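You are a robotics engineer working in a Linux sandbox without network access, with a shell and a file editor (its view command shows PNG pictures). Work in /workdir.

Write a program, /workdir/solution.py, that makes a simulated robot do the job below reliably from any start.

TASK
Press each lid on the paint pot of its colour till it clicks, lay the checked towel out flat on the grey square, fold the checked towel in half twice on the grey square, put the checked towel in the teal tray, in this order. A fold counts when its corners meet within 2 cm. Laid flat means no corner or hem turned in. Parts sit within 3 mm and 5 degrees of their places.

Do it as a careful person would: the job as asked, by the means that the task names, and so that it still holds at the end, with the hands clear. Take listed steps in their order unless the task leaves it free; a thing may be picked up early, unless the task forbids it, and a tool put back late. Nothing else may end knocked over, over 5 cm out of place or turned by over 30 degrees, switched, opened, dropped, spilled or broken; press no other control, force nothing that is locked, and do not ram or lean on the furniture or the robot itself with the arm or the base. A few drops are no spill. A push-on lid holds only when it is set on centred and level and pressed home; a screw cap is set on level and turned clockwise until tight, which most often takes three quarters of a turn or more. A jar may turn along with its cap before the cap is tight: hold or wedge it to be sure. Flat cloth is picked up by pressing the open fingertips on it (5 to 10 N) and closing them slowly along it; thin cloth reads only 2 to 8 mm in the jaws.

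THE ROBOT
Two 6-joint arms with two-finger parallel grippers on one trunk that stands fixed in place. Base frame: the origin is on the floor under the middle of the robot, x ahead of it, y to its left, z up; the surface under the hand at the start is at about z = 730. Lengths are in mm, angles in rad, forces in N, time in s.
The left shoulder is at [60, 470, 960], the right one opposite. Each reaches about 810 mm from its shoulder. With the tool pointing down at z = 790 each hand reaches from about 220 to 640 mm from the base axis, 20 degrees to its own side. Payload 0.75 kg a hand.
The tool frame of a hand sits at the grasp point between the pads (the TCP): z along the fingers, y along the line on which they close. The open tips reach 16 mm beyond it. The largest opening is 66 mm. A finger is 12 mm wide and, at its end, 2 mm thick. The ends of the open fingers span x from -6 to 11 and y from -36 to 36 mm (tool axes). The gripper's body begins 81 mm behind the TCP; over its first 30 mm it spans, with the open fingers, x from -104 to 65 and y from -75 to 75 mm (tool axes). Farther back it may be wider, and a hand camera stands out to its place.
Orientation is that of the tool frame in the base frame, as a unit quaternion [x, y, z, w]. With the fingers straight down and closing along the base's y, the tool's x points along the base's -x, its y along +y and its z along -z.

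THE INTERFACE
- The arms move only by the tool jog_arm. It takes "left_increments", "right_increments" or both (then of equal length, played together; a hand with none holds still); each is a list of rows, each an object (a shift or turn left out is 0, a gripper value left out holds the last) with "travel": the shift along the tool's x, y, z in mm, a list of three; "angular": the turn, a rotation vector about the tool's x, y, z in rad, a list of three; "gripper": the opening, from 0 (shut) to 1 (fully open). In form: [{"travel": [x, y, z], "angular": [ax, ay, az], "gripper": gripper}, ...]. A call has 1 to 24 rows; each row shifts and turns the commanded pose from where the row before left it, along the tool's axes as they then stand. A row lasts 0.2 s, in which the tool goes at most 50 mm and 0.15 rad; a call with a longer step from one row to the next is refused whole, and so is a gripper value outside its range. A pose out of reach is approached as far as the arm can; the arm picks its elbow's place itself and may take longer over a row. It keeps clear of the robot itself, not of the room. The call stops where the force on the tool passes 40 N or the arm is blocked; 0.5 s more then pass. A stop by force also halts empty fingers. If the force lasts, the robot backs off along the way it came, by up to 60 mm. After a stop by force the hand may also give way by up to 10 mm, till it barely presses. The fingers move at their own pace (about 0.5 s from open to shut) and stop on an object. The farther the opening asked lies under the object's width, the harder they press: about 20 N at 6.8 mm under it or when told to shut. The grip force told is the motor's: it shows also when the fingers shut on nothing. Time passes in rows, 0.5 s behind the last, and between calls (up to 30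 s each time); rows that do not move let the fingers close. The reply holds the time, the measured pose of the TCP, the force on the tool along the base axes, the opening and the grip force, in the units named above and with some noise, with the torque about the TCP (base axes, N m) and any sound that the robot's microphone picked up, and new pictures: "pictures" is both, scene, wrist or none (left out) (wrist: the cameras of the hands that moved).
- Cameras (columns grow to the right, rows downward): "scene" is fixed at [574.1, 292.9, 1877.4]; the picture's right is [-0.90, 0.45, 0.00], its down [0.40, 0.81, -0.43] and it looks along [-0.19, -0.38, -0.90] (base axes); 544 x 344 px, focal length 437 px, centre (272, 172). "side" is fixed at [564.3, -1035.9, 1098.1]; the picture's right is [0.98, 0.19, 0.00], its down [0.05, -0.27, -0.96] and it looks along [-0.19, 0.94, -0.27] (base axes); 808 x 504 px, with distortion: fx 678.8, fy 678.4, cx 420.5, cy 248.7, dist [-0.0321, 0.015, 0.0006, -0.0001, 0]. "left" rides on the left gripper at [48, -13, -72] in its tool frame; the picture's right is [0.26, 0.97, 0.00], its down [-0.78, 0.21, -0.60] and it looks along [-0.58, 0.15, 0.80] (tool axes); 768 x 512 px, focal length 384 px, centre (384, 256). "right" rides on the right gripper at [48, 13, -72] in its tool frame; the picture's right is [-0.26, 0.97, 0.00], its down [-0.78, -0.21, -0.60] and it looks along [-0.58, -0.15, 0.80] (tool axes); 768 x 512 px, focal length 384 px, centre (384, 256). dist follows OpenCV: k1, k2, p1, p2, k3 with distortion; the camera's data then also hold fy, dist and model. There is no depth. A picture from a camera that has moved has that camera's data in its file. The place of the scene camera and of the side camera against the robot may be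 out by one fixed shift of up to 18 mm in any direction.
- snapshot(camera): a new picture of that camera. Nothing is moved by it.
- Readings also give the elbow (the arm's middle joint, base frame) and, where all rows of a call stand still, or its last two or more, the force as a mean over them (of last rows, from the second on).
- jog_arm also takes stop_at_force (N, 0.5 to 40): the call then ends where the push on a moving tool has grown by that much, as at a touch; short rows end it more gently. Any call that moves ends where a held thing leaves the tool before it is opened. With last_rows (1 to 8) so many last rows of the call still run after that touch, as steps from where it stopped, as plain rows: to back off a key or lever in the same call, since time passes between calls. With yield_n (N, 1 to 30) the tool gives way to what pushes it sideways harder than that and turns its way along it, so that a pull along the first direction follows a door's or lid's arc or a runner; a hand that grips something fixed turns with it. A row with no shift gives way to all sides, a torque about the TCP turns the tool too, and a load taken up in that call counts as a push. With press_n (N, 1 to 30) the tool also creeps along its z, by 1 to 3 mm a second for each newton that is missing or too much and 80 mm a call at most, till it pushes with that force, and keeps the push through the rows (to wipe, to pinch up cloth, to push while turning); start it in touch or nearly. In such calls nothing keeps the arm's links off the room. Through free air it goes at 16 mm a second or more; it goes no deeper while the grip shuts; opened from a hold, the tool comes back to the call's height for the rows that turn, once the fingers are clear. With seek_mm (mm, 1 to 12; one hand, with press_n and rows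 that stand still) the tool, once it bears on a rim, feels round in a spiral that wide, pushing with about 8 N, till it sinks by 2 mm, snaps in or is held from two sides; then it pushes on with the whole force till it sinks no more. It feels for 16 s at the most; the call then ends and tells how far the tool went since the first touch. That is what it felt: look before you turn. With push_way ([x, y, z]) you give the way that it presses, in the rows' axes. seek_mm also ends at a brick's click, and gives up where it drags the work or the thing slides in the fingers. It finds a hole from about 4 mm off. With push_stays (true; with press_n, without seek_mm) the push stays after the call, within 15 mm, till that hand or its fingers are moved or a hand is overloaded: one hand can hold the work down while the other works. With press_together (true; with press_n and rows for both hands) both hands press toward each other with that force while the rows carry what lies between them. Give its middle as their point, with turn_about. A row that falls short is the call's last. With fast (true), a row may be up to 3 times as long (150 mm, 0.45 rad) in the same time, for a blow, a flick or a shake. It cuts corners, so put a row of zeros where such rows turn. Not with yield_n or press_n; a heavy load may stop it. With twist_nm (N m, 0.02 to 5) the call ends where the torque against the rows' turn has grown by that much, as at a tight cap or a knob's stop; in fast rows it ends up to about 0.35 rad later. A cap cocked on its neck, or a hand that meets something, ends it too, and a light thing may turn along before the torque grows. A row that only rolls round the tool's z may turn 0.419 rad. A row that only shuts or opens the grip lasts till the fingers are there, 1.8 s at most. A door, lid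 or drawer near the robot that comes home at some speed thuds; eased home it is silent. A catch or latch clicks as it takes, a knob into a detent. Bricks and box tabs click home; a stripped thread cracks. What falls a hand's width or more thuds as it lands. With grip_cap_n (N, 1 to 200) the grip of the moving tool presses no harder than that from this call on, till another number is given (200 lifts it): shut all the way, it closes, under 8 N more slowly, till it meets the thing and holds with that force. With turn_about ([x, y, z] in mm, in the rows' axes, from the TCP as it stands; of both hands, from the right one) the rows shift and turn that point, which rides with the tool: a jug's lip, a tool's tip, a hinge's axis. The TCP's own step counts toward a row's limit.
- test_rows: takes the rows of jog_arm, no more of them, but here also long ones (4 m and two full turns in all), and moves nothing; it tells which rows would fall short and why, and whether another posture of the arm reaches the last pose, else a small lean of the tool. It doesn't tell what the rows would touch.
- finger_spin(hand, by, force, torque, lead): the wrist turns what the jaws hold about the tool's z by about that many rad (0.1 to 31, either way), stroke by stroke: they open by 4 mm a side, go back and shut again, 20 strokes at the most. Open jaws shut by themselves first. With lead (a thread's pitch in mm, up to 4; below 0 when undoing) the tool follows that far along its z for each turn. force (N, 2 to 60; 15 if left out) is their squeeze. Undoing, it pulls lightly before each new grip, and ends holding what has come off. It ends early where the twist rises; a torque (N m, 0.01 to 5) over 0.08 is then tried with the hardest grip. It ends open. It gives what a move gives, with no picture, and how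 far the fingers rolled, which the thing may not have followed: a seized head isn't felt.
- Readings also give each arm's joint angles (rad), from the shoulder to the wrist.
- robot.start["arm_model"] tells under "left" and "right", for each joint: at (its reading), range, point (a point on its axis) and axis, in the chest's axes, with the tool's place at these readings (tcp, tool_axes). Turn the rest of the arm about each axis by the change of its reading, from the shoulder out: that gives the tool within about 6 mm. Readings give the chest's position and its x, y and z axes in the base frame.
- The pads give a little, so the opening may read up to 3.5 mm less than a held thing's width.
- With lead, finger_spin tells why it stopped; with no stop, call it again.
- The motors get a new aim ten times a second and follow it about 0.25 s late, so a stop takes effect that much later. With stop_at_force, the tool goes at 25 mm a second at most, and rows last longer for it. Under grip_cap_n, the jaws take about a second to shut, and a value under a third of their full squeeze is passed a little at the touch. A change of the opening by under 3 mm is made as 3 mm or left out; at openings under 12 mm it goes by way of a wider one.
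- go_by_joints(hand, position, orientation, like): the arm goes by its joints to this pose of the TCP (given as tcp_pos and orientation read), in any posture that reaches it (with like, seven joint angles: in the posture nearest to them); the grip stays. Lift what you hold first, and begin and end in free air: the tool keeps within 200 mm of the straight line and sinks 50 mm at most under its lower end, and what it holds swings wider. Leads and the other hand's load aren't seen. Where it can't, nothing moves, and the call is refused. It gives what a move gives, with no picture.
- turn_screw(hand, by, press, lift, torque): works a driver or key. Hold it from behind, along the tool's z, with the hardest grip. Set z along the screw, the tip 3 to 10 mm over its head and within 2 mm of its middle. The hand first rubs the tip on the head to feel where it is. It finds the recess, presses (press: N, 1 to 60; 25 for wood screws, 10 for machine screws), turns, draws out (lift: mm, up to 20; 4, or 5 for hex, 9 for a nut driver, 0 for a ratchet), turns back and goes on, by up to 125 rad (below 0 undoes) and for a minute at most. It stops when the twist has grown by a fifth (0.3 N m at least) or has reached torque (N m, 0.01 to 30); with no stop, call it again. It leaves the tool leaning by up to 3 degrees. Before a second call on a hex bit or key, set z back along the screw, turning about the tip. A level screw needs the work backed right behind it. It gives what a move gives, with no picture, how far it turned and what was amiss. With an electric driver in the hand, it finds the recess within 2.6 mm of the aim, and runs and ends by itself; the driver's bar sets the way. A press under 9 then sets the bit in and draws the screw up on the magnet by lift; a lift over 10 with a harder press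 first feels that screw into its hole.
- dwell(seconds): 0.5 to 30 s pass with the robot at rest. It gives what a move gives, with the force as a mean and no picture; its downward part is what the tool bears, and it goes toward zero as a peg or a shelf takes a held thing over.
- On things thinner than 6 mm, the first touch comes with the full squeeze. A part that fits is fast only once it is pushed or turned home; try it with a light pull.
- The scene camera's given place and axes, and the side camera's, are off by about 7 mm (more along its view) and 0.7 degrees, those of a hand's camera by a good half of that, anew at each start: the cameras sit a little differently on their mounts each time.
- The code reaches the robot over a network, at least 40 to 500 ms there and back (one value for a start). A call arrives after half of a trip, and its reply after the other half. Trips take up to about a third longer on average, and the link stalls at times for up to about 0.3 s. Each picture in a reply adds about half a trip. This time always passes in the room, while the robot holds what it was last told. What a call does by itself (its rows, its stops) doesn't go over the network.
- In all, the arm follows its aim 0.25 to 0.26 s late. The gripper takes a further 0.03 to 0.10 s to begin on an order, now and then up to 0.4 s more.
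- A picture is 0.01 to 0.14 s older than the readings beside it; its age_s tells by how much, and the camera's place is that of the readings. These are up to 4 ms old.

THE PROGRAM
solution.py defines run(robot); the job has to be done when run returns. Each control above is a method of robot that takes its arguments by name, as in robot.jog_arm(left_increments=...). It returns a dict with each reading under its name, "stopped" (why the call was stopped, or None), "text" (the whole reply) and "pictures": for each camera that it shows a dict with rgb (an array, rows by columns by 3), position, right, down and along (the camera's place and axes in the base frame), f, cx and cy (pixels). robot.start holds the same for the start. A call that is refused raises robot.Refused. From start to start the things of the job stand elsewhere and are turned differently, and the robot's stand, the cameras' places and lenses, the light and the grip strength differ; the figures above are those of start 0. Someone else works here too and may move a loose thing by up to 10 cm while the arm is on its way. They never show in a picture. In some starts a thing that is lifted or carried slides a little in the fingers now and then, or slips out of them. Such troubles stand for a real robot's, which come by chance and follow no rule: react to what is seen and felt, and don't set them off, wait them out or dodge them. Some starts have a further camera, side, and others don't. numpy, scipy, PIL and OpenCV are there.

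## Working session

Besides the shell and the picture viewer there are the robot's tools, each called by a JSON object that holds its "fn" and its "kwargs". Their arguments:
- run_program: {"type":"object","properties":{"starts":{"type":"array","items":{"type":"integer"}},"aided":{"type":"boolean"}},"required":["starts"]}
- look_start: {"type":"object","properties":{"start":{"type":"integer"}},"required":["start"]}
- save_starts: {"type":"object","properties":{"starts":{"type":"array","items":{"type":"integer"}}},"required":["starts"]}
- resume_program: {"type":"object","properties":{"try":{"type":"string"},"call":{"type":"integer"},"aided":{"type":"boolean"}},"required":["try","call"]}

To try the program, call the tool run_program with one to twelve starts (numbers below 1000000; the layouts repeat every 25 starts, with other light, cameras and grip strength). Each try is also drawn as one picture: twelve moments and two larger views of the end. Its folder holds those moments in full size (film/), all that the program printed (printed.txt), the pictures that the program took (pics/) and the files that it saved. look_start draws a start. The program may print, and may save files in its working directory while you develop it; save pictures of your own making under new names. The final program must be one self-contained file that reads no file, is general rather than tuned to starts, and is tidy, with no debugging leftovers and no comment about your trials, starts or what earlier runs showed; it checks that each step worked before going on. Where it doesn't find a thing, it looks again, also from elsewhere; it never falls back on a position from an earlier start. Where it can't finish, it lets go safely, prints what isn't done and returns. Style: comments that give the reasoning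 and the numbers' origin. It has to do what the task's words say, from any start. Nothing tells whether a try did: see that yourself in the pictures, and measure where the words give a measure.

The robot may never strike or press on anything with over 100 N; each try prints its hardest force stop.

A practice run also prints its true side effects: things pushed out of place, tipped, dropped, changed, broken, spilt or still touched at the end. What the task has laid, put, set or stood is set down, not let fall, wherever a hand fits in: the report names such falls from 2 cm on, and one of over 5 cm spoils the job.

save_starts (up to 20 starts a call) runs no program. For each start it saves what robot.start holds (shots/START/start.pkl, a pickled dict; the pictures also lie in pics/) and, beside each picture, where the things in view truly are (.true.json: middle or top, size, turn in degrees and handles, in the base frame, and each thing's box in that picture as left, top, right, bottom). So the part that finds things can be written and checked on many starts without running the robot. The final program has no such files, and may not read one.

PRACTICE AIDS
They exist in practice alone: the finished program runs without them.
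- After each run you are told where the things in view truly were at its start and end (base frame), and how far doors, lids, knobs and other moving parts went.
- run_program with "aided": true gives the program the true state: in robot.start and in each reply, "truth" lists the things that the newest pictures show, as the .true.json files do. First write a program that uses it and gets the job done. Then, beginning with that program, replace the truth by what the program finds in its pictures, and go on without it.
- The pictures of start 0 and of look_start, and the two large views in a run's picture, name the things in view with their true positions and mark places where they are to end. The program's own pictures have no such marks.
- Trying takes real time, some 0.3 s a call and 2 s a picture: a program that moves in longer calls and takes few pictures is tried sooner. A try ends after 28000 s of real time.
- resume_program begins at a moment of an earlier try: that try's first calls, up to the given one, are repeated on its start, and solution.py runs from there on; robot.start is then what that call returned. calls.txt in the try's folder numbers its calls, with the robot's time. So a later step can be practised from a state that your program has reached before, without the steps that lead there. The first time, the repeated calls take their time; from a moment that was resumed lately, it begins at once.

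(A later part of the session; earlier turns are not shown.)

```bash
cd /workdir && cat src/f_clothsee.py src/f_tray.py dev/devlog.py
```

```text
# ---------------------------------------------------------------- seeing the towel

TOWEL = vec(275.0, 395.0)
CLOTH_Z = TABLE + 2  # the top of one layer
CELL = 1.5  # of the towel's map


def stripes_in(rgb, white):
    """The towel's red checks: more red than green, but as much blue as green, unlike wood or paint."""
    red, green, blue = np.moveaxis(np.log((rgb + 2) / white), -1, 0)
    return (red - green > 0.1) & (abs(green - blue) < 0.3 * (red - green) + 0.06) & (red > -1.5)


def disc(radius):
    size = 2 * int(round(radius / CELL)) + 1
    return cv2.getStructuringElement(cv2.MORPH_ELLIPSE, (size, size))


def morph(mask, operation, radius):
    return cv2.morphologyEx(mask.astype(np.uint8), operation, disc(radius)) > 0


Tip = namedtuple("Tip", "point inward angle")  # a convex corner of the outline


class Outline:
    """The towel's outline on the counter: what is cloth in all the views that show it."""

    def __init__(self, views, corner):
        self.low, high = corner + (-70, -470), corner + SQUARE + (15, 15)
        self.cells = View.cells(self.low, high, CELL, CLOTH_Z)
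        place = self.cells[..., :2] - corner
        self.on_square = np.all((place > 5) & (place < SQUARE - 5), 2)
        self.seen, self.stripes, bare = (np.zeros(self.on_square.shape, bool) for _ in range(3))
        self.views = views
        for view in views:
            view.classes = view.classes or self.classify(view)
            cloth, stripes, seen = view.classes
            self.seen |= seen
            self.stripes |= stripes
            bare |= seen & ~cloth
        labels, count = ndimage.label(morph(self.seen & ~bare, cv2.MORPH_OPEN, 3))
        red = np.bincount(labels[self.stripes], minlength=count + 2)[1:]
        self.found = red.max() * CELL ** 2 > 300
        self.mask = ndimage.binary_fill_holes(labels == 1 + red.argmax()) & self.found
        self.area = self.mask.sum() * CELL ** 2
        self.points = self.cells[self.mask][:, :2]
        self.edge = self.trace_edge() if self.found else np.zeros((0, 2))

    def classify(self, view):
        """Which cells a view shows as cloth, as stripe, and at all.

        The towel's white is warmer than the square's grey by 0.2 in log(red / blue), in
        shadow too. From the white counter it hardly differs: there the stripes must tell.
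        """
        rgb = view.sample(cv2.GaussianBlur(view.rgb.astype(np.float32), (0, 0), 0.7), self.cells) + 2
        rays = self.cells - view.position
        seen = (view.sample(view.free, self.cells) > 0.99) & (-rays[..., 2] > 0.5 * np.linalg.norm(rays, axis=2))
        stripes = morph(stripes_in(rgb, view.white) & seen, cv2.MORPH_OPEN, 1.5)
        checks = morph(stripes, cv2.MORPH_CLOSE, 24)
        between = checks & ~morph(stripes, cv2.MORPH_DILATE, 3) & seen
        if between.sum() < 30:
            return stripes, stripes, seen
        warmth, level = np.log(rgb[..., 0] / rgb[..., 2]), rgb[..., 0]
        warm = (warmth > np.median(warmth[between]) - 0.1) & (level > 0.3 * np.median(level[between]))
        near = morph(checks, cv2.MORPH_DILATE, 45)
        return np.where(self.on_square, warm & near, morph(checks, cv2.MORPH_DILATE, 5)) & seen, stripes, seen

    def trace_edge(self):
        """The outline as points 1 mm apart, anticlockwise."""
        contours, _ = cv2.findContours(self.mask.astype(np.uint8), cv2.RETR_EXTERNAL, cv2.CHAIN_APPROX_NONE)
        edge = self.low + CELL * max(contours, key=len)[:, 0, ::-1]
        edge = ndimage.gaussian_filter1d(edge, 1.5, axis=0, mode="wrap")
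        length = np.r_[0, np.cumsum(np.linalg.norm(np.diff(edge, axis=0), axis=1))]
        edge = np.column_stack([np.interp(np.arange(0, length[-1]), length, edge[:, k]) for k in (0, 1)])
        return edge if cv2.contourArea(edge.astype(np.float32), True) > 0 else edge[::-1]

    def value(self, image, points):
        index = np.round((np.asarray(points)[..., :2] - self.low) / CELL).astype(int)
        index = np.clip(index, 0, np.array(image.shape) - 1)
        return image[index[..., 0], index[..., 1]]

    def beyond(self, ignore):
        """A point just past the longest stretch where the towel runs out of the views, or None.

        Stretches near the points to ignore are left out.
        """
        unseen = morph(~self.seen, cv2.MORPH_OPEN, 3)
        border = self.mask & morph(unseen, cv2.MORPH_DILATE, 7)
        for point in ignore:
            border &= np.linalg.norm(self.cells[..., :2] - point[:2], axis=2) > 150
        labels, count = ndimage.label(border)
        if not count:
            return None
        longest = labels == 1 + np.bincount(labels.ravel())[1:].argmax()
        return self.cells[morph(longest, cv2.MORPH_DILATE, 90) & unseen][:, :2].mean(0)

    def tips(self, span=35):
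        """The outline's convex corners, where they are in full view."""
        if len(self.edge) < 4 * span:
            return []
        back, ahead = (np.roll(self.edge, k, 0) - self.edge for k in (span, -span))
        first = np.degrees(np.arctan2(ahead[:, 1], ahead[:, 0]))
        angle = (np.degrees(np.arctan2(back[:, 1], back[:, 0])) - first) % 360
        sharpest = (angle == ndimage.minimum_filter1d(angle, span, mode="wrap")) & (angle < 140)
        clear = morph(self.seen, cv2.MORPH_ERODE, 6)
        return [Tip(self.edge[k], heading(first[k] + angle[k] / 2), angle[k])
                for k in np.flatnonzero(sharpest) if self.value(clear, self.edge[k])]

    @cached_property
    def weave(self):
        """For each cell the stripes' direction, taken four times so that warp and weft agree, as a complex number."""
        total = np.zeros(self.mask.shape, complex)
        for view in self.views:
            rgb = view.sample(view.rgb, self.cells) + 2
            redness = np.log(rgb[..., 0] / rgb[..., 1])
            slope = sum(k * ndimage.gaussian_filter(redness, 1.3, order=order) for k, order in ((1, (1, 0)), (1j, (0, 1))))
            total += slope ** 4 / (abs(slope) ** 2 + 1e-9) * morph(self.mask & view.classes[2], cv2.MORPH_ERODE, 4)
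        total = ndimage.gaussian_filter(total, 9 / CELL)
        return total / (abs(total) + 1e-9) * self.mask

    def aligned(self, start, way, lengths, offsets):
        """How well the stripes run along way in a band to its left: 1 if they do, 0 if 22 degrees off or bare."""
        band = start + lengths[:, None, None] * way + offsets[:, None] * across(way)
        return np.clip((self.value(self.weave, band) * complex(*way) ** -4).real, 0, 1).mean(1)

    def cornerness(self, tip):
        """From 0 to 1: a true corner is square and has the stripes along both its sides; that of a fold seldom has."""
        sides = [self.aligned(tip.point, heading(bearing(tip.inward) + side * 45), np.arange(15, 70, 5.0),
                              -side * vec(10, 20)).mean() for side in (-1, 1)]
        return np.mean(sides) * np.exp(-((tip.angle - 95) / 35) ** 2)

    def notch(self, tip, side):
        """The first hollow corner of the outline on one side of a tip, or None."""
        first = np.linalg.norm(self.edge - tip.point, axis=1).argmin()
        path = self.edge[(first + side * np.arange(220)) % len(self.edge)]
        steps = path[15:] - path[:-15]
        angles = np.degrees(np.arctan2(steps[:, 1], steps[:, 0]))
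        bend = -side * wrap(angles[15:] - angles[:-15])
        return path[15 + bend.argmax()] if bend.max() > 45 else None

    def hems(self):
        """Pairs of tips that a long hem may join with nothing lying across it, as (score, first, second).

        The cloth lies to the left of the way from the first to the second. A hem is either part of the
        outline all along, or it leaves the outline at a notch and, as its stripes tell, runs on over another flap.
        """
        found = []
        for first, second in permutations(self.tips(), 2):
            length, way = norm(second.point - first.point), unit(second.point - first.point)
            angles = wrap(bearing(first.inward) - bearing(way)), wrap(bearing(-way) - bearing(second.inward))
            if not (290 < length < TOWEL[1] + 25 and all(-5 < angle < 85 for angle in angles)):
                continue
            lengths = np.linspace(30, length - 30, 30)
            bare = ~self.value(self.mask, first.point + np.outer(lengths, way) - 22 * across(way))
            score = self.aligned(first.point, way, lengths, vec(15, 25, 35, 45)).mean() * bare.mean() ** 2
            for ear, other, side in ((first, second, 1), (second, first, -1)):
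                notch = self.notch(ear, side)
                if notch is not None and unit(notch - ear.point) @ unit(other.point - ear.point) > 0.9:
                    on_top = self.aligned(notch, unit(notch - ear.point), np.arange(25, 80, 5.0), side * vec(12, 20, 28))
                    score = max(score, (0.6 + 0.3 * self.cornerness(ear)) * on_top.mean())
            found.append((score, first, second))
        return found

    def quadrangle(self):
        """Four lines fitted to the outline: their corners, and how far the outline strays from corners and lines.

        The corners run anticlockwise and begin with a long side.
        """
        corners = cv2.boxPoints(cv2.minAreaRect(self.edge.astype(np.float32))).astype(float)
        if cv2.contourArea(corners.astype(np.float32), True) < 0:
            corners = corners[::-1]
        if norm(corners[1] - corners[0]) < norm(corners[2] - corners[1]):
            corners = np.roll(corners, 1, 0)
        sides = np.roll(corners, -1, 0) - corners
        nearest = np.argmin([(self.edge - c) @ across(unit(side)) for c, side in zip(corners, sides)], 0)
        normals, offsets, wave = [], [], 0.0
        for k, (corner, side) in enumerate(zip(corners, sides)):
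            share = (self.edge - corner) @ side / (side @ side)
            points = self.edge[(nearest == k) & (abs(share - 0.5) < 0.5 - 25 / norm(side))]
            if len(points) < 10:
                return corners, np.inf, np.inf
            line = cv2.fitLine(points.astype(np.float32), cv2.DIST_L1, 0, 0.01, 0.01).ravel()
            normals.append(across(line[:2]))
            offsets.append(normals[-1] @ line[2:])
            wave = max(wave, abs(points @ normals[-1] - offsets[-1]).max())
        corners = np.array([np.linalg.lstsq([normals[k - 1], normals[k]], [offsets[k - 1], offsets[k]])[0] for k in range(4)])
        return corners, max(np.linalg.norm(self.edge - corner, axis=1).min() for corner in corners), wave
# ---------------------------------------------------------------- seeing the tray

TRAY, TRAY_RIM, TRAY_FLOOR = vec(215.0, 280.0), 25.0, 4.0  # its size, and heights over the counter


def find_tray(view, corner):
    """The tray's middle and the direction of its length, or None; corner is the square's as this view has it.

    The rim's rectangle is placed to take in most teal and least else, so part of the tray may be hidden.
    """
    cell, low = 3.0, corner + (-60, -560)
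    rgb, seen = view.from_above(low, corner + (SILL - 20, SQUARE[1]), cell, TABLE + TRAY_RIM - 5)  # the sill hides more
    hue, chroma = hue_chroma(rgb, view.white)
    teal = (abs(wrap(hue - 190)) < 16) & (chroma > 0.3 * (rgb / view.white).max(2)) & seen
    votes = (teal - 0.5 * (seen & ~teal)).astype(np.float32)
    offsets = cell * (np.indices((121, 121)).transpose(1, 2, 0) - 60)
    best = 0.25 * TRAY.prod() / cell ** 2, None
    for angle in range(0, 180, 2):
        way = heading(angle)
        inside = (abs(offsets @ way) < TRAY[1] / 2) & (abs(offsets @ across(way)) < TRAY[0] / 2)
        score = cv2.filter2D(votes, -1, inside.astype(np.float32), borderType=cv2.BORDER_CONSTANT)
        if score.max() > best[0]:
            best = score.max(), (low + cell * vec(*np.unravel_index(score.argmax(), score.shape)), way)
    return best[1]

import pickle, time, sys
np.set_printoptions(precision=1,suppress=True,linewidth=220)
_f=open('log.txt','w'); LOG=[]; _N=[0]; _T=[time.time()]
def say(*a): print(*a,file=_f,flush=True)
def trace(rig,rows,reply,options):
    _N[0]+=1; fr=sys._getframe(2); names=[]
    while fr and len(names)<3:
        if fr.f_code.co_name not in('jog','move','<module>'): names.append(fr.f_code.co_name)
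        if fr.f_code.co_name=='run': break
        fr=fr.f_back
    for arm in rows:
        tip,R=arm.pose()
        say('#%d'%_N[0],'/'.join(names[::-1]),arm.name[0],'t=%.0f/%.0f'%(reply['time_s'],time.time()-_T[0]),tip,'roll %.1f lean %.0f'%(np.degrees(np.arcsin(R[2,1])),np.degrees(np.arccos(min(1,-R[2,2])))),'F',arm.force.round().astype(int),'w',arm.width,arm.squeeze,('STOP '+reply['stopped'].split(':',1)[-1][:44] if reply['stopped'] else ''),*[l[:170] for l in reply['text'].split('\n') if ('sound' in l or 'short' in l or 'click' in l or 'heard' in l)])
    if reply.get('truth'): rig.truth={t['name']:t for t in reply['truth']} if not hasattr(rig,'truth') else {**rig.truth,**{t['name']:t for t in reply['truth']}}
_view=Arm.view; _V=[0]
def view(self,picture,other):
    v=_view(self,picture,other); _V[0]+=1
    with open('v%03d_%s.pkl'%(_N[0],self.name),'wb') as f:
        pickle.dump(dict(jpg=None,position=v.position,axes=v.axes,tip=v.tip,hand_axes=v.hand_axes,width=self.width,reading=v.reading,read_position=picture['position'],free=np.packbits(v.free),corner=_RIG[0].corner,truth=getattr(_RIG[0],'truth',None),png=cv2.imencode('.png',v.rgb[...,::-1])[1]),f)
    return v
Arm.view=view
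_RIG=[None]; _init=Rig.__init__; _ov=Rig.overview
def init(self,robot):
    _init(self,robot); _RIG[0]=self
    if robot.start.get('truth'): self.truth={t['name']:t for t in robot.start['truth']}
Rig.__init__=init
def truth_towel(rig,note=''):
    if not hasattr(rig,'truth'): return
    r=rig.robot.snapshot(camera='scene'); _N[0]+=1
    rig.truth={**getattr(rig,'truth',{}),**{t['name']:t for t in r['truth']}}; t=rig.truth['checked towel']
    C=np.array(t['own_corners'])+at(rig.corner+SQUARE/2-rig.truth['grey square']['top'][:2],0); say('#%d'%_N[0],'TOWEL',note,(C-at(rig.corner,730)).astype(int).tolist(),t['lies_open'],t['top_z'],'edges',np.linalg.norm(C-np.roll(C,-1,0),axis=1))
    return C
def save_state(rig):
    say('STATE',_N[0],repr(dict(corner=rig.corner.round(2).tolist(),scene=rig.scene_corner.tolist(),left=rig.left.error.round(5).tolist(),right=rig.right.error.round(5).tolist())))
def load_state(rig,s):
    rig.corner=np.array(s['corner']);rig.scene_corner=np.array(s.get('scene',s['corner']));rig.left.error=np.array(s['left']);rig.right.error=np.array(s['right'])
def show_outline(o,views,crop=True,name=''):
    img=np.zeros(o.mask.shape+(3,),np.float32); best=np.zeros(o.mask.shape)
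    for v in views:
        seen=v.sample(v.free,o.cells)>0.99; q=seen/np.linalg.norm(o.cells-v.position,axis=2)
        m=q>best; img[m]=v.sample(v.rgb,o.cells)[m]; best=np.maximum(best,q)
    img=cv2.resize(img[...,::-1].astype(np.uint8),None,fx=2,fy=2)
    px=lambda p:tuple(((np.asarray(p)[:2]-o.low)/CELL*2+0.5)[::-1].astype(int).tolist())
    for p in o.edge[::3]: cv2.circle(img,px(p),0,(0,255,0),-1)
    for t in o.tips(): cv2.line(img,px(t.point),px(t.point+30*t.inward),(255,0,0),2); cv2.putText(img,'%d'%(100*o.cornerness(t)),px(t.point-18*t.inward),0,0.6,(0,0,255),2)
    for sc,a,b in o.hems():
        if sc>0.25: cv2.line(img,px(a.point),px(b.point),(0,200,255),1); cv2.putText(img,'%d'%(100*sc),px((a.point+b.point)/2+20*across(unit(b.point-a.point))),0,0.7,(200,0,0),2)
    if crop and o.found:
        a=px(o.points.min(0)-30);b=px(o.points.max(0)+30); img=img[max(0,a[1]):b[1],max(0,a[0]):b[0]]
    img=img.copy(); cv2.putText(img,name,(3,18),0,0.7,(0,255,255),2)
    return img
def debug(o,views):
    cv2.imwrite('o%03d.png'%_N[0],show_outline(o,views))
    say('OUTLINE',_N[0],int(o.area),[((t[0]-_RIG[0].corner).astype(int).tolist(),int(100*o.cornerness(t))) for t in o.tips()])
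```

```bash
cd /workdir && cat dev/tools.py dev/e35.py dev/e23.py dev/e11.py
```

```text
def touch(T,arm,xy,yaw,width,force,stays=True):
    rig=T.rig; p=T.spot(*xy); axes=rig.level(arm,p,yaw)[1]
    rig.travel(arm,p+45*UP,axes,height=TABLE+90,width=width)
    for h,step in((15,12),(4,8)):
        if rig.move({arm:(p+h*UP,axes)},step=step,stop_at_force=16)['stopped']: break
    rig.press(arm,[{}]*4,force,push_stays=stays); return axes
def stroke(T,arm,way,length,force,step=8,**o):
    n=int(round(length/step)); T.rig.press(arm,[{'travel':(arm.pose()[1].T@at(step*vec(*way),0)).tolist()}]*n+[{}],force,**o)
def up(T,*arms,h=70): T.rig.move({a:(a.tip+h*UP,a.pose()[1]) for a in arms},step=20)
def corners(rig,note):
    C=truth_towel(rig,note); return C-at(rig.corner,730)
def pull_apart(T,pl,pr,force=4,inside=70,length=40):
    rig=T.rig; L,R=T.left,T.right; way=unit(pl-pr)
    touch(T,R,pr+inside*way,bearing(way),30,force+2); touch(T,L,pl-inside*way,bearing(-way),30,force,False)
    stroke(T,L,way,length,force,push_stays=True); stroke(T,R,-way,length,force); up(T,L,R)
def touch2(T,spots,width=30):
    rig=T.rig; P={}
    for arm,(xy,yaw) in spots.items():
        p=T.spot(*xy); axes=rig.level(arm,p,yaw)[1]; P[arm]=p,axes
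        rig.travel(arm,p+45*UP,axes,height=TABLE+90,width=width)
    for h,step in((15,12),(4,8)):
        if rig.move({a:(p+h*UP,ax) for a,(p,ax) in P.items()},step=step,stop_at_force=16)['stopped']: break
    rig.jog({a:[{}]*4 for a in P},press_n=5)
def stroke2(T,shifts,force=5,n=6):
    T.rig.jog({a:[{'travel':(a.pose()[1].T@at(vec(*s)/n,0)).tolist()}]*n+[{}] for a,s in shifts.items()},press_n=force)
def variant(n):
    import os
    for k in range(99):
        try: os.close(os.open('/workdir/tmp/var/%d'%k,os.O_CREAT|os.O_EXCL)); say('VARIANT',k); return k
        except FileExistsError: pass
        except OSError as e: k=int(np.random.default_rng().integers(n)); say('VARIANT random',k,e); return k
def gpinch(T,arm,xy,yaw,way,ask=2.0,force=8,opening=50):
    rig=T.rig; axes=touch(T,arm,xy,yaw,opening,force,False)
    rig.press(arm,[{'gripper':ask/66},{},{}],force,grip_cap_n=16)
    rig.move({arm:(arm.tip+16*UP,axes)},step=10)
    say('PINCH',arm.name,xy,arm.tip[:2]-rig.corner,arm.width,arm.squeeze); T.twist[arm]=wrap(tilt_and_yaw(axes)[1]-way)
def pairs(rig,note):
    C=corners(rig,note); say('PAIRS',note,[int(norm(C[a]-C[b])) for a,b in((0,1),(3,2),(0,3),(1,2),(0,2),(1,3))]); return C
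def hands(T,P,step=15,**o):
    T.rig.move({a:[a.reaching(T.spot(*p),T.twist[a]) for p in ps] for a,ps in P.items()},step=step,**o)
def closeups(T,pts):
    for p in pts:
        axes=tool(0,0); T.view_of(T.left,T.spot(*p),230,0)
def lpinch(T,arm,xy,axes,ask=0.0,force=8,opening=50):
    rig=T.rig; p=T.spot(*xy); rig.travel(arm,p+45*UP,axes,height=TABLE+90,width=opening)
    for h,step in((17,12),(6,8)):
        if rig.move({arm:(p+h*UP,axes)},step=step,stop_at_force=16)['stopped']: break
    rig.press(arm,[{}]*4,force); rig.press(arm,[{'gripper':ask/66},{},{}],force,grip_cap_n=16)
    rig.move({arm:(arm.tip+14*UP,axes)},step=10); T.twist[arm]=0
    say('PINCH',arm.name,xy,arm.tip[:2]-rig.corner,arm.width,arm.squeeze)
def go(T,arm,path,**o):
    for _ in range(3):
        r=T.rig.move({arm:path},**o)
        if not r['stopped']: break
        path=path[min(range(len(path)),key=lambda k:norm(path[k][0]-arm.tip)):]
def epinch(T,arm,edge,inward,yaw,depth=42,opening=52,force=10,shift=1.0):
    rig=T.rig; xy=vec(*edge)+(depth-opening/2)*inward; axes=touch(T,arm,xy,yaw,opening,force,False)
    step=(arm.pose()[1].T@at(shift*inward*opening/8,0)).tolist()
    rig.press(arm,[{'gripper':0,'travel':step}]+[{'travel':step}]*3+[{},{}],force,grip_cap_n=16)
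    rig.move({arm:(arm.tip+16*UP,axes)},step=10,width=0)
    say('PINCH',arm.name,xy,arm.tip[:2]-rig.corner,arm.width,arm.squeeze); T.twist[arm]=tilt_and_yaw(axes)[1]
def side(T,arm): 
    r=T.rig.robot.snapshot(camera='side') if 'side' in T.rig.robot.start['pictures'] else None
def rpinch(T,arm,edge,inward,yaw,depth=44,opening=54,force=10,roll=5,lean=0):
    rig=T.rig; xy=vec(*edge)+(depth-opening/2)*inward; p=T.spot(*xy)
    axes=turn(at(-across(inward),0)*np.radians(roll))@tool(yaw,lean)
    rig.travel(arm,p+45*UP,axes,height=TABLE+90,width=opening)
    for h,step in((17,12),(6,8)):
        if rig.move({arm:(p+h*UP,axes)},step=step,stop_at_force=16)['stopped']: break
    rig.press(arm,[{}]*4,force)
    step=(arm.pose()[1].T@at(inward*opening/8,0)).tolist()
    rig.press(arm,[{'gripper':0,'travel':step}]+[{'travel':step}]*3+[{},{}],force,grip_cap_n=16)
    rig.move({arm:(arm.tip+16*UP,axes)},step=10,width=0)
    say('PINCH',arm.name,xy,arm.tip[:2]-rig.corner,arm.width,arm.squeeze); T.twist[arm]=tilt_and_yaw(axes)[1]
def pose_at(T,arm,tip,yaw):
    b=arm.bearing(tip)
    return tip,T.rig.best_axes(arm,tip,[(lean+abs(k)*3,tool(yaw,lean,b+k*20)) for lean in range(0,66,5) for k in (0,-1,1,-2,2)])
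def unhook(T,arm,xy,out,roll=6,force=8):
    rig=T.rig; p=T.spot(*xy); axes=turn(at(-across(out),0)*np.radians(roll))@tool(wrap(bearing(out)+90,180))
    rig.travel(arm,p+45*UP,axes,height=TABLE+50,width=0)
    for h,step in((20,12),(10,8)):
        if rig.move({arm:(p+h*UP,axes)},step=step,stop_at_force=16)['stopped']: break
    rig.press(arm,[{}]*4,force); step=(arm.pose()[1].T@at(out*8,0)).tolist()
    rig.press(arm,[{'gripper':(k+1)/4,'travel':step} for k in range(4)]+[{},{}],force,grip_cap_n=200)
    up(T,arm,h=50)
def to_tray(T,edge,ey,roll=7,depth=46):
    rig=T.rig; R=T.right; T.park(T.left)
    rpinch(T,R,edge,ey,bearing(ey)-90,depth,56,10,roll); pairs(rig,'pinched3')
    T.lift(210); pairs(rig,'hung3')
    middle,way=T.tray; way=way*np.sign(way[1]); middle=middle-rig.corner+15*across(way); yaw=bearing(way)-90
    rig.move({R:[pose_at(T,R,T.spot(*(middle+s*way),h),yaw) for s,h in((130,215),(115,180))]},step=20,rest=2)
    rig.move({R:[pose_at(T,R,T.spot(*(middle+s*way),h),yaw) for s,h in((30,125),(-90,20))]},step=15); pairs(rig,'laid3')
    rig.grip([R],44); T.withdraw(); pairs(rig,'tray'); T.outline(R,T.tray[0],0,400,1)
def run(robot):
    rig=resumed(robot); T=Towel(rig); L,R=rig.left,rig.right; V=variant(3); T.park(R); T.find_tray()
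    C=corners(rig,'strip')[:,:2]; r,l=(C[0]+C[1])/2,(C[2]+C[3])/2; ey=unit(l-r); ex=-across(ey); b=bearing(ex)
    depth=[44,44,38][V]
    rpinch(T,L,l-66*ex,-ey,b,depth,depth+10); pairs(rig,'pinched'); p=L.tip[:2]-rig.corner; q=p-(299+(44-depth))*ey
    hands(T,{L:[(*(p+f*(q-p)),z) for f,z in((0.15,80),(0.5,140),(0.8,90),(1,[22,38,22][V]))]},18,rest=2); pairs(rig,'over')
    if V==0: rig.grip([L],30); T.withdraw(); pairs(rig,'hooked'); unhook(T,L,q+32*ey,-ey)
    elif V==1: rig.grip([L],66); T.withdraw()
    else: rig.grip([L],24); rig.move({L:(L.tip+at(-30*ey,0),L.pose()[1])},step=10); T.withdraw()
    C=pairs(rig,'fold2'); T.has_shape(T.outline(L,T.spot(150,100),0,380,1),TOWEL/2,18,14)
    to_tray(T,vec(C[0,0]-66,C[:,1].min()),ey)
def run(robot):
    rig=Rig(robot); calibrate(rig); save_state(rig); T=Towel(rig); T.park(rig.right); T.find_tray()
    try:
        o=T.spread(); truth_towel(rig,'flat')
        if not T.fold_lengthwise(o): return
        o=T.find(130,230); T.has_shape(o,TOWEL/(2,1),18,14)
        if not T.fold_across(o): return
        o=T.find(135,140,350); T.has_shape(o,TOWEL/2,18,14)
        T.put_away(o); T.outline(rig.right,T.tray[0],0,350,1)
    except Unfinished as e: say('UNFINISHED',e)
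class T0:
    def take_to_square(self): say('TOWEL IN THE WAY'); return False
def run(robot):
    rig=Rig(robot)
    calibrate(rig); save_state(rig)
    try: Lids(rig,T0()).run()
    except Unfinished as e: print(e)
    rig.travel(rig.right,*rig.right.reaching(vec(330,-400,950)))
```

```bash
cd /workdir && cat src/c_square.py src/d_lidsee.py src/e_lids.py
```

```text
# ---------------------------------------------------------------- the grey square and calibration

def rim_score(image, seen):
    """For each cell, how well the square's rim fits with its near right corner there.

    The square is blue-grey and the counter around it half as bright again.
    The image has cells of 2 mm.
    """
    level = np.log(cv2.GaussianBlur(image, (0, 0), 0.8).mean(2) + 5)
    colour = np.log(cv2.GaussianBlur(image / white_of(image[seen]), (0, 0), 1.5) + 0.02)
    blue, green = colour[..., 2] - colour[..., 0], colour[..., 1] - colour[..., 0]
    grey = seen & (blue > 0.06) & (blue < 0.45) & (green < 0.25)
    size = (SQUARE / 2).astype(int)
    score = np.zeros(level.shape)
    for axis, inward in ((0, 1), (1, 1), (1, -1)):  # the far rim lies in the wall's shadow
        inner, outer = (np.roll(level, -k * inward, axis) for k in (3, -3))
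        rim = np.roll(grey, -3 * inward, axis) & np.roll(seen, 3 * inward, axis) & (outer - inner > 0.25)
        length = size[1 - axis]
        total = ndimage.uniform_filter1d(rim.astype(float), length, 1 - axis, mode="constant",
                                         origin=-(length // 2)) * length
        score += total if inward > 0 else ndimage.shift(total, (0, -size[1]), order=0)
    return cv2.GaussianBlur(score, (0, 0), 1.5)


def find_square(view):
    """The square's near right corner in a picture of the whole counter, or None."""
    low = vec(50, -500)
    score = rim_score(*view.from_above(low, (900, 900), 2.0))
    best = np.unravel_index(np.argmax(score), score.shape)
    return low + 2.0 * np.array(best) if score[best] > 80 else None


def grid_points(view, corner):
    """Points on the square's faint grid lines, and the lines' directions, in pixels."""
    pixels = view.pixels()
    rays = view.rays(pixels)
    place = view.on_plane(pixels, TABLE) - corner
    usable = view.free & np.all((place > 0) & (place < SQUARE), 2)
    usable &= rays[..., 2] < -0.35 * np.linalg.norm(rays, axis=2)  # too flat a view blurs the lines
    smooth = cv2.GaussianBlur(view.rgb.astype(np.float32), (0, 0), 2) + 3
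    blue, level = np.log(smooth[..., 2] / smooth[..., 0]), np.log(smooth.mean(2))
    if usable.sum() < 5000:
        return np.zeros((0, 2)), np.zeros((0, 2))
    sample = usable & (blue >= np.percentile(blue[usable], 70))  # the towel is never the bluer of the two
    usable &= (abs(blue - np.median(blue[sample])) < 0.09) & (abs(level - np.median(level[sample])) < 0.4)
    usable = cv2.erode(cv2.morphologyEx(usable.astype(np.uint8), cv2.MORPH_CLOSE, np.ones((5, 5))),
                       np.ones((11, 11))) > 0
    if usable.sum() < 3000:
        return np.zeros((0, 2)), np.zeros((0, 2))

    # A bright line is a crest: curved down across itself, with no slope at its middle.
    light = cv2.GaussianBlur(np.log(view.rgb.astype(np.float32).mean(2) + 5), (0, 0), 1.3)
    du, dv = (cv2.Sobel(light, -1, *order) / 8 for order in ((1, 0), (0, 1)))
    uu, uv, vv = (cv2.Sobel(d, -1, *order) / 8 for d, order in ((du, (1, 0)), (du, (0, 1)), (dv, (0, 1))))
    crest = np.maximum(np.hypot((uu - vv) / 2, uv) - (uu + vv) / 2, 0)
    angle = 0.5 * np.arctan2(cv2.GaussianBlur(-uv * crest, (0, 0), 2.5),
                             cv2.GaussianBlur((vv - uu) / 2 * crest, (0, 0), 2.5))
    nu, nv = np.cos(angle), np.sin(angle)
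    bend = -(uu * nu * nu + 2 * uv * nu * nv + vv * nv * nv)
    offset = (du * nu + dv * nv) / np.maximum(bend, 1e-9)
    on_line = usable & (bend > 3.7 * np.median(abs(uu[usable]))) & (abs(offset) < 0.6)  # 2.5 times the grain
    _, labels, stats, _ = cv2.connectedComponentsWithStats(on_line.astype(np.uint8))
    on_line &= (stats[:, 2:4].max(1) >= 10)[labels]
    normal = np.column_stack([nu[on_line], nv[on_line]])
    points = pixels[on_line] + offset[on_line, None] * normal
    every = max(1, len(points) // 1500)
    return points[::every], (normal[:, ::-1] * (-1, 1))[::every]


def grid_pose(view, corner, search):
    """The camera's pose as the grid shows it, or None; with search, from a guess that is degrees off.

    The grid repeats, so the position is the one nearest to the view's own.
    """
    points, along = grid_points(view, corner)
    if len(points) < 300:
        return None

    def spread(rays, spin):  # where rays meet the table, per mm of the camera's height
        rays = rays @ turn(spin).T
        return rays[:, :2] / -rays[:, 2:]

    rays, still = view.rays(points), np.zeros(3)
    height = view.position[2] - TABLE
    way = spread(view.rays(points + along), still) - spread(rays, still)
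    which = np.arange(len(points)), (abs(way[:, 0]) > abs(way[:, 1])).astype(int)  # the coordinate a line fixes
    if min(np.bincount(which[1], minlength=2)) < 80:
        return None
    pixel = height * np.linalg.norm(spread(view.rays(points + along[:, ::-1] * (1, -1)), still)
                                    - spread(rays, still), axis=1)
    guess = np.r_[still, height, view.position[:2] - corner - GRID_START]
    if search:
        # The right turn and height make the lines periodic, wherever they lie.
        best, heights, fixed = 0.0, height + np.arange(-16, 17, max(2.0, 0.02 * height)), which[1][::4]
        angles = np.radians(np.arange(-10.5, 11, 1.5))
        for spin in np.stack(np.meshgrid(angles, angles, angles), -1).reshape(-1, 3):
            lines = spread(rays[::4], spin)[np.arange(len(fixed)), fixed]
            waves = np.exp((2j * np.pi / GRID * np.outer(heights, lines)).astype(np.complex64))
            sums = np.column_stack([waves[:, fixed == k].sum(1) for k in (0, 1)])
            strength = abs(sums).sum(1)
            if strength.max() > best:
                best, k = strength.max(), strength.argmax()
                guess = np.r_[spin, heights[k], -np.angle(sums[k]) * GRID / (2 * np.pi)]

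    def misses(x):
        return wrap((spread(rays, x[:3]) * x[3] + x[4:])[which], GRID) / pixel

    for tolerance in (4.0, 1.5, 0.6):
        guess = least_squares(misses, guess, loss="cauchy", f_scale=tolerance, x_scale=[0.01] * 3 + [1] * 3).x
    if np.mean(abs(misses(guess)) < 1) < 0.75:
        return None
    xy = view.position[:2] + wrap(guess[4:] + corner + GRID_START - view.position[:2], GRID)
    return at(xy, TABLE + guess[3]), turn(guess[:3]) @ view.axes


def count_squares(view, corner):
    """How many mm of whole grid squares a view's position is out by, told by the square's rim; or None."""
    low = corner - 160
    score = rim_score(*view.from_above(low, corner + SQUARE + 160, 2.0))
    steps = [vec(i, j) * GRID for i in range(-2, 3) for j in range(-2, 3)]
    scores = [score[tuple(((corner + s - low) / 2).round().astype(int))] for s in steps]
    second, best = np.argsort(scores)[-2:]
    return steps[best] if scores[best] > scores[second] + 12 else None


def calibrate(rig):
    """Find the square, then both arms' errors from their cameras' views of its grid.

    The poses differ in stretch, height, lean and roll, so that each joint's error shows by itself.
    """
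    rig.corner = find_square(View(rig.robot.start["pictures"]["scene"]))
    if rig.corner is None:
        rig.move({rig.left: rig.left.reaching(vec(300, 470, 1050))})
        rig.corner = find_square(rig.overview())
    rig.scene_corner = rig.corner
    if rig.corner is None:
        rig.corner = find_square(rig.look(rig.left))
    if rig.corner is None:
        raise Unfinished("the grey square is not to be seen")
    tours = {  # from the square's corner: x, y, height; then yaw and extra lean
        rig.left: [(110, 200, 250, -90, 0), (220, 140, 70, -40, 15), (300, 300, 80, -130, 0),
                   (110, 250, 70, 20, 0), (150, 400, 260, -20, -20)],
        rig.right: [(90, -60, 230, 80, 0), (120, 50, 110, 10, 0), (230, 20, 140, 140, 0),
                    (110, -170, 280, 75, 20), (200, -160, 190, 95, 0)]}
    for arm, tour in tours.items():
        for x, y, height, yaw, lean in tour + tour[:3]:
            if len(arm.sightings) == len(tour):
                break
            tip = at(rig.corner + (x, y), TABLE + height)
            rig.move({arm: (tip, tool(yaw, arm.lean_for(tip) + lean, arm.bearing(tip)))}, width=OPEN)
            view = rig.look(arm)
            found = grid_pose(view, rig.corner, search=len(arm.sightings) < 3)
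            if found is None:
                continue
            if not arm.sightings:
                view.position, view.axes = found
                slip = count_squares(view, rig.corner)
                if slip is None:
                    continue
                found = view.position - at(slip, 0), view.axes
                if arm is rig.left:  # this arm tells better than the scene camera where the square is
                    moved = (arm.camera(view.reading)[0] - found[0])[:2]
                    rig.corner, found = rig.corner + moved, (found[0] + at(moved, 0), found[1])
            arm.calibrate(view.reading, *found)
            say('cal', arm.name, rig.corner, np.degrees(arm.error[:9]), arm.error[9:], 'pred', view.position - found[0], np.degrees(rotvec(view.axes @ found[1].T)))
        if len(arm.sightings) < 3:
            raise Unfinished("the %s hand's camera does not make out the square's grid" % arm.name)


# ---------------------------------------------------------------- seeing lids and pots

LID_RADIUS, LID_HEIGHT = 17.0, 11.0
RIM_RADIUS, RIM_Z, POT_PITCH = 13.5, 771.0, 54.0  # the middle of a pot's white rim; the pots' spacing
# Hue, and the least chroma as a share of white, in the order in which the pots stand.
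# Glare pales a lid but keeps both. Wood has the orange's hue with a chroma of 0.3.
PAINTS = {"blue": (221, 0.17), "yellow": (49, 0.22), "purple": (265, 0.13), "orange": (23, 0.38)}


def circle(count):
    angles = np.linspace(0, 360, count, endpoint=False)
    return np.column_stack([*heading(angles), 0 * angles])


def hue_chroma(rgb, white):
    hsv = cv2.cvtColor(np.atleast_3d(rgb / white).astype(np.float32), cv2.COLOR_RGB2HSV)
    return hsv[..., 0], hsv[..., 1] * hsv[..., 2]


def paint_strength(view, colour):
    """Each pixel's chroma where it has this paint's hue; 1 is the least that a lid has."""
    hue, chroma = hue_chroma(cv2.GaussianBlur(view.rgb.astype(np.float32), (0, 0), 0.8), view.white)
    own_hue, least = PAINTS[colour]
    return chroma / least * np.clip((17 - abs(wrap(hue - own_hue))) / 6, 0, 1)


def fit_lid(view, colour, top, up=UP, loose=np.eye(3)[:2]):
    """Refine a lid's top centre on its outline, moving it along the loose directions only.

    Also gives the share of the outline that was found.
    """
    strength = np.sqrt(paint_strength(view, colour) + 0.5)  # the root lets a dim side count like a bright top
    outward = circle(72) @ turn(np.cross(UP, up)).T
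    for reach in (7.0, 4.0, 2.0, 1.5):
        rim = top + LID_RADIUS * outward
        # Where the side faces the camera, the outline is the lid's lower edge.
        rim -= LID_HEIGHT * np.outer(np.sum(outward * (view.position - rim), 1) > 0, up)
        steps = np.arange(-reach - 1, reach + 1.01, 0.125)
        probes = rim[:, None] + steps[:, None] * outward[:, None]
        profile, free = view.sample(strength, probes), view.sample(view.free, probes) > 0.99
        drop = (profile[:, :-16] - profile[:, 16:] + profile[:, 4:-12] - profile[:, 12:-4]) / 2
        drop *= free[:, :-16] & free[:, 16:]
        best = drop.argmax(1)
        found = (drop.max(1) > 0.15) & (best > 0) & (best < drop.shape[1] - 1)
        if found.sum() < 10:
            return top, 0.0
        rays = (rim - view.position)[found]
        # How far the outline moves outward for a shift of the lid.
        gain = outward[found] - np.outer(np.sum(outward[found] * rays, 1) / (rays @ up), up)
        gain, offset = gain @ loose.T, steps[best[found] + 8]
        shift = least_squares(lambda x: np.r_[gain @ x - offset, 0.1 * x], np.zeros(len(loose)),
                              loss="cauchy", f_scale=reach / 3).x
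        top = top + shift @ loose
    return top, np.sum(abs(gain @ shift - offset) < 1.2) / len(outward)


def find_lid(view, colour, area, pot):
    """The top centre of the lid of this colour on the counter, between the area's corners; or None."""
    cells = view.cells(*area, 2.0, TABLE + LID_HEIGHT)
    mask = (view.sample(paint_strength(view, colour), cells) > 1) & (view.sample(view.free, cells) > 0.99)
    labels, count = ndimage.label(mask)
    best, best_share = None, 0.3  # the towel may hide more than half of a lid
    for k in 1 + np.flatnonzero(np.bincount(labels.ravel(), minlength=count + 1)[1:] > 60):
        top = cells[labels == k].mean(0)
        if pot is not None and min(norm(view.on_plane(view.project(top), z) - pot[:2]) for z in (750, 760, 770)) < 18:
            continue
        top, share = fit_lid(view, colour, top)
        if share > best_share:
            best, best_share = top, share
    return best


def rim_likeness(view, centres):
    """How much of a white rim, brighter than what lies inside and outside it, shows around each centre."""
    pale = np.log((view.rgb / view.white).min(2) + 0.1).astype(np.float32)
    free = view.free.astype(np.float32)
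    inside, outside = 0.0, 0.0
    for way in circle(24):
        inner, rim, outer = (view.sample(pale, centres + (RIM_RADIUS + d) * way) for d in (-2.3, 0, 2.3))
        seen = (view.sample(free, centres + RIM_RADIUS * way) > 0.99) / 24
        inside = inside + seen * np.clip((rim - inner) / 0.4, -0.5, 1)
        outside = outside + seen * np.clip((rim - outer) / 0.15, -0.5, 1)
    return np.sqrt(np.maximum(inside, 0) * np.maximum(outside, 0))


def find_pots(view, area):
    """The rim centres of the open pots between the area's corners, by the colour of their paint."""
    centres = view.cells(*area, 1.0, RIM_Z)
    score = rim_likeness(view, centres)
    pots = {}
    for peak in centres[(score == ndimage.maximum_filter(score, 25)) & (score > 0.55)]:
        paint = view.sample(view.rgb, peak + 6 * circle(12)).mean(1, keepdims=True)
        hue, chroma = (value.item() for value in hue_chroma(paint, view.white))
        near = view.cells(peak - 1.5, peak + 1.5, 0.1, RIM_Z)
        fine = ndimage.gaussian_filter(rim_likeness(view, near), 3)
        for colour, (own_hue, least) in PAINTS.items():
            if abs(wrap(hue - own_hue)) < 14 and chroma > least / 2:
                pots[colour] = near[np.unravel_index(fine.argmax(), fine.shape)]
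    return pots

# ---------------------------------------------------------------- putting the lids on

SEATED = RIM_Z + 4.5  # the top of a lid that is home
LENS = vec(48, 0, -88)  # the hand camera from the fingertips, in tool axes
# Where the right hand looks for lids and pots: x and y from the square's corner, height, yaw.
LOOKOUTS = [(230, -230, 300, -80), (230, -370, 300, -80), (120, -300, 280, 0), (280, -300, 280, 0),
            (230, -80, 300, -80), (280, -100, 280, 0), (100, -330, 200, -40), (280, -400, 200, 60)]


class Lids:
    """The right hand puts the four lids on."""

    def __init__(self, rig, towel):
        self.rig, self.arm, self.towel = rig, rig.right, towel
        self.area = rig.corner + (-25, -490), rig.corner + (WALL, 30)  # the counter right of the square
        self.lids, self.pots, self.closed = {}, {}, []

    def run(self):
        for colour in PAINTS:
            for _ in range(6):
                if self.fetch(colour) and self.set_on(colour):
                    break
                self.put_back()
            else:
                raise Unfinished("the %s lid is not on its pot" % colour)
            self.closed.append(colour)

    def look(self):
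        view = self.rig.look(self.arm)
        self.pots.update(find_pots(view, self.area))
        return view

    def survey(self, colour):
        """Look around until this colour's lid and pot are both known."""
        for x, y, height, yaw in LOOKOUTS:
            if colour in self.lids and colour in self.pots:
                break
            self.rig.travel(self.arm, *self.arm.reaching(at(self.rig.corner + (x, y), TABLE + height), yaw))
            view = self.look()
            for other in PAINTS:
                top = None if other in self.closed else find_lid(view, other, self.area, self.pots.get(other))
                if top is not None:
                    self.lids[other] = top
        say('survey', self.lids, self.pots)
        return colour in self.lids and colour in self.pots

    def grasp_axes(self, top, pot, clutter=lambda yaw: 0.0):
        """The most upright hand that has room at a lid and reaches its pot; both tips stay level."""
        tip, options = at(top, TABLE + 4), []
        needed = self.arm.lean_for(pot, stretch=EASY_STRETCH)
        for off in range(-165, 166, 15):
            yaw = self.arm.bearing(top) + off
            for lean in range(-35, 36, 7):
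                hull = tip + HULL @ tool(yaw, lean).T
                bumps = sum(norm(point[:2] - other[:2]) < 40 for point in hull[hull[:, 2] < SEATED + 8]
                            for other in self.pots.values())
                cost = abs(off) / 15 + 2 * abs(lean) + 4 * max(0, needed - abs(lean)) + clutter(yaw) + 100 * bumps
                options.append((cost, tool(yaw, lean)))
        return self.rig.best_axes(self.arm, tip, options)

    def surroundings(self, view, colour, top):
        """A cost for each yaw of what lies where the fingers would come down, and whether the towel is in the way."""
        cells = view.cells(top - 70, top + 70, 1.0, TABLE + 5)
        rgb, seen = view.sample(view.rgb, cells), view.sample(view.free, cells) > 0.99
        own = view.sample(paint_strength(view, colour), cells) > 0.3
        own = ndimage.binary_dilation(own & (np.linalg.norm(cells - top, axis=2) < 30), iterations=4)
        things = (hue_chroma(rgb, view.white)[1] > 0.14) & seen & ~own
        cloth = ndimage.binary_opening(stripes_in(rgb, view.white) & seen & ~own, iterations=2)
        things[0, 0] = cloth[0, 0] = True  # so that a distance is defined on a bare counter too
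        # White cloth reaches up to 20 mm past the last stripe.
        to_things, to_cloth = ndimage.distance_transform_edt(~things), ndimage.distance_transform_edt(~cloth) - 20

        def gap(distance, yaw):
            return min(distance[tuple((70 + side * 26 * across(heading(yaw))).astype(int))] for side in (-1, 1))

        def clutter(yaw):
            return 4 * max(0.0, 20 - min(gap(to_things, yaw), gap(to_cloth, yaw)))

        face = top + np.concatenate([radius * circle(24) for radius in (7, 11, 14)])
        hidden = np.mean(view.sample(paint_strength(view, colour), face) < 0.6) > 0.06
        return clutter, hidden or max(gap(to_cloth, yaw) for yaw in range(0, 180, 15)) < 5

    def fetch(self, colour):
        """Pick a lid up, looking once more from just above it: things get moved."""
        rig, arm = self.rig, self.arm
        if not self.survey(colour):
            self.towel.take_to_square()  # it may hide the lid
            return False
        top = self.lids.pop(colour)
        axes = self.grasp_axes(top, self.pots[colour])
        for attempt in range(3):
            rig.travel(arm, at(top, TABLE + 4) - 48 * axes[:, 2], axes, width=50)
            view = self.look()
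            found = find_lid(view, colour, (top[:2] - 120, top[:2] + 120), self.pots[colour])
            say('lid', colour, top, found)
            if found is None:
                return False
            moved, top = norm(found - top), found
            if moved > 15:
                axes = self.grasp_axes(top, self.pots[colour])
                continue
            clutter, covered = self.surroundings(view, colour, top)
            if covered and self.towel.take_to_square():
                return False
            better = self.grasp_axes(top, self.pots[colour], clutter)
            if attempt == 2 or norm(rotvec(axes.T @ better)) < 0.1:
                break
            axes = better
        else:
            return False
        grasp = at(top, TABLE + 3.5 + 6 * abs(axes[2, 0]))  # a leaning tip's corner lies lower
        for back in (20, 9, 0):
            if rig.move({arm: (grasp - back * axes[:, 2], axes)}, step=10, stop_at_force=14)["stopped"]:
                return False
        rig.grip([arm], 0, grip_cap_n=200)
        tip, axes = arm.pose()
        # The lid's top centre and its upward axis, in tool axes; the jaws centre it along y.
        self.held, self.held_up = axes.T @ (top - tip) * (1, 0, 1), axes.T @ UP
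        self.source = tip, axes
        return self.holding()

    def holding(self):
        return abs(self.arm.width - 2 * LID_RADIUS + 1) < 2.5 and self.arm.squeeze > 5

    def put_back(self):
        """After a failure: a lid still in the fingers goes back where it lay."""
        rig, arm = self.rig, self.arm
        if self.holding():
            tip, axes = self.source
            rig.travel(arm, tip - 45 * axes[:, 2], axes)
            rig.move({arm: (tip, axes)}, step=8, stop_at_force=10)
        rig.grip([arm], 50)

    def above_pot(self, colour):
        """Take the lid to where its pot shows past it; gives the rim's centre and the hand's axes, or None."""
        rig, arm = self.rig, self.arm
        for _ in range(4):
            pot = self.pots.pop(colour)
            options = []
            for off in range(-165, 166, 15):  # turned about the upright only, the lid stays level
                axes = turn(UP * np.radians(arm.bearing(pot) + off + 90 - bearing(self.source[1][:2, 1])))
                axes = axes @ self.source[1]
                options.append((abs(off) / 15, axes @ turn(np.cross(self.held_up, axes.T @ UP))))
            axes = rig.best_axes(arm, at(pot, SEATED - 7), options)
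            # The pot goes on the camera's line of sight that passes just outside the held lid.
            lens, sight = axes @ LENS, axes @ (vec(-14, 0, 40) - LENS)
            tip = pot - lens + sight * (40 + lens[2]) / sight[2]
            rig.travel(arm, tip, axes, height=SEATED + 40, step=35)
            view = self.look()
            if not self.holding():
                self.pots.setdefault(colour, pot)
                return None
            if colour in self.pots and norm(self.pots[colour] - pot) < 12:
                # A lid may have slid in the fingers on the way.
                level = np.array([np.cross(view.hand_axes[:, 1], view.hand_axes @ self.held_up)])
                top, share = fit_lid(view, colour, view.tip + view.hand_axes @ self.held,
                                     view.hand_axes @ self.held_up, level)
                say('pot', pot, self.pots[colour], 'held', self.held, view.hand_axes.T @ (top - view.tip), share)
                if share > 0.25:
                    self.held = view.hand_axes.T @ (top - view.tip)
                return self.pots[colour], axes
            self.lids[colour] = None
            found = self.survey(colour)
            del self.lids[colour]
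            if not found:
                return None
        return None

    def set_on(self, colour):
        """Lower the lid over the rim, press till it clicks, let go and look."""
        rig, arm = self.rig, self.arm
        snaps = rig.snaps
        for _ in range(3):
            found = self.above_pot(colour)
            if found is None:
                return False
            pot, axes = found
            home = at(pot, SEATED) - axes @ self.held
            rig.move({arm: (home + 26 * UP, axes)}, step=10)
            for height in (17, 11, 8):  # the lid's edge meets the rim 6 mm over home
                rig.move({arm: (home + height * UP + at(arm.tip - home, 0) * 0.3, axes)}, step=6)
            rig.move({arm: (home - 6 * UP + at(arm.tip - home, 0) * 0.3, axes)}, step=2.5, stop_at_force=6)
            say('touch', arm.tip - home)
            if abs(arm.tip[2] - home[2]) < 3.5 or rig.snaps > snaps:
                break
        else:
            return False  # it kept landing on the rim
        self.press(snaps, (7, 12, 17))
        rig.move({arm: (arm.tip + 2 * UP, axes)})
        rig.grip([arm], 46)
        for attempt in range(3):
            rig.move({arm: (at(pot, SEATED) - 42 * axes[:, 2], axes)}, step=20, width=46)
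            view = self.look()
            top, share = fit_lid(view, colour, at(pot, SEATED))
            say('on pot', top - pot, share, rig.snaps - snaps)
            if colour in find_pots(view, (pot[:2] - 30, pot[:2] + 30)) or share < 0.5 or norm((top - pot)[:2]) > 12:
                return False
            if rig.snaps > snaps:
                return True
            if attempt < 2:  # it slid in the fingers before it clicked: press on its top
                rig.move({arm: (top + 12 * UP, axes)}, step=10, width=10)
                rig.move({arm: (top - 10 * UP, axes)}, step=3, stop_at_force=5)
                self.press(snaps, (10, 16, 22, 28))
        return False

    def press(self, snaps, forces):
        """Press by steps, since a large step overshoots, and no harder than the click needs."""
        for force in forces:
            if self.rig.snaps == snaps:
                self.rig.press(self.arm, [{}] * 6, force)
```

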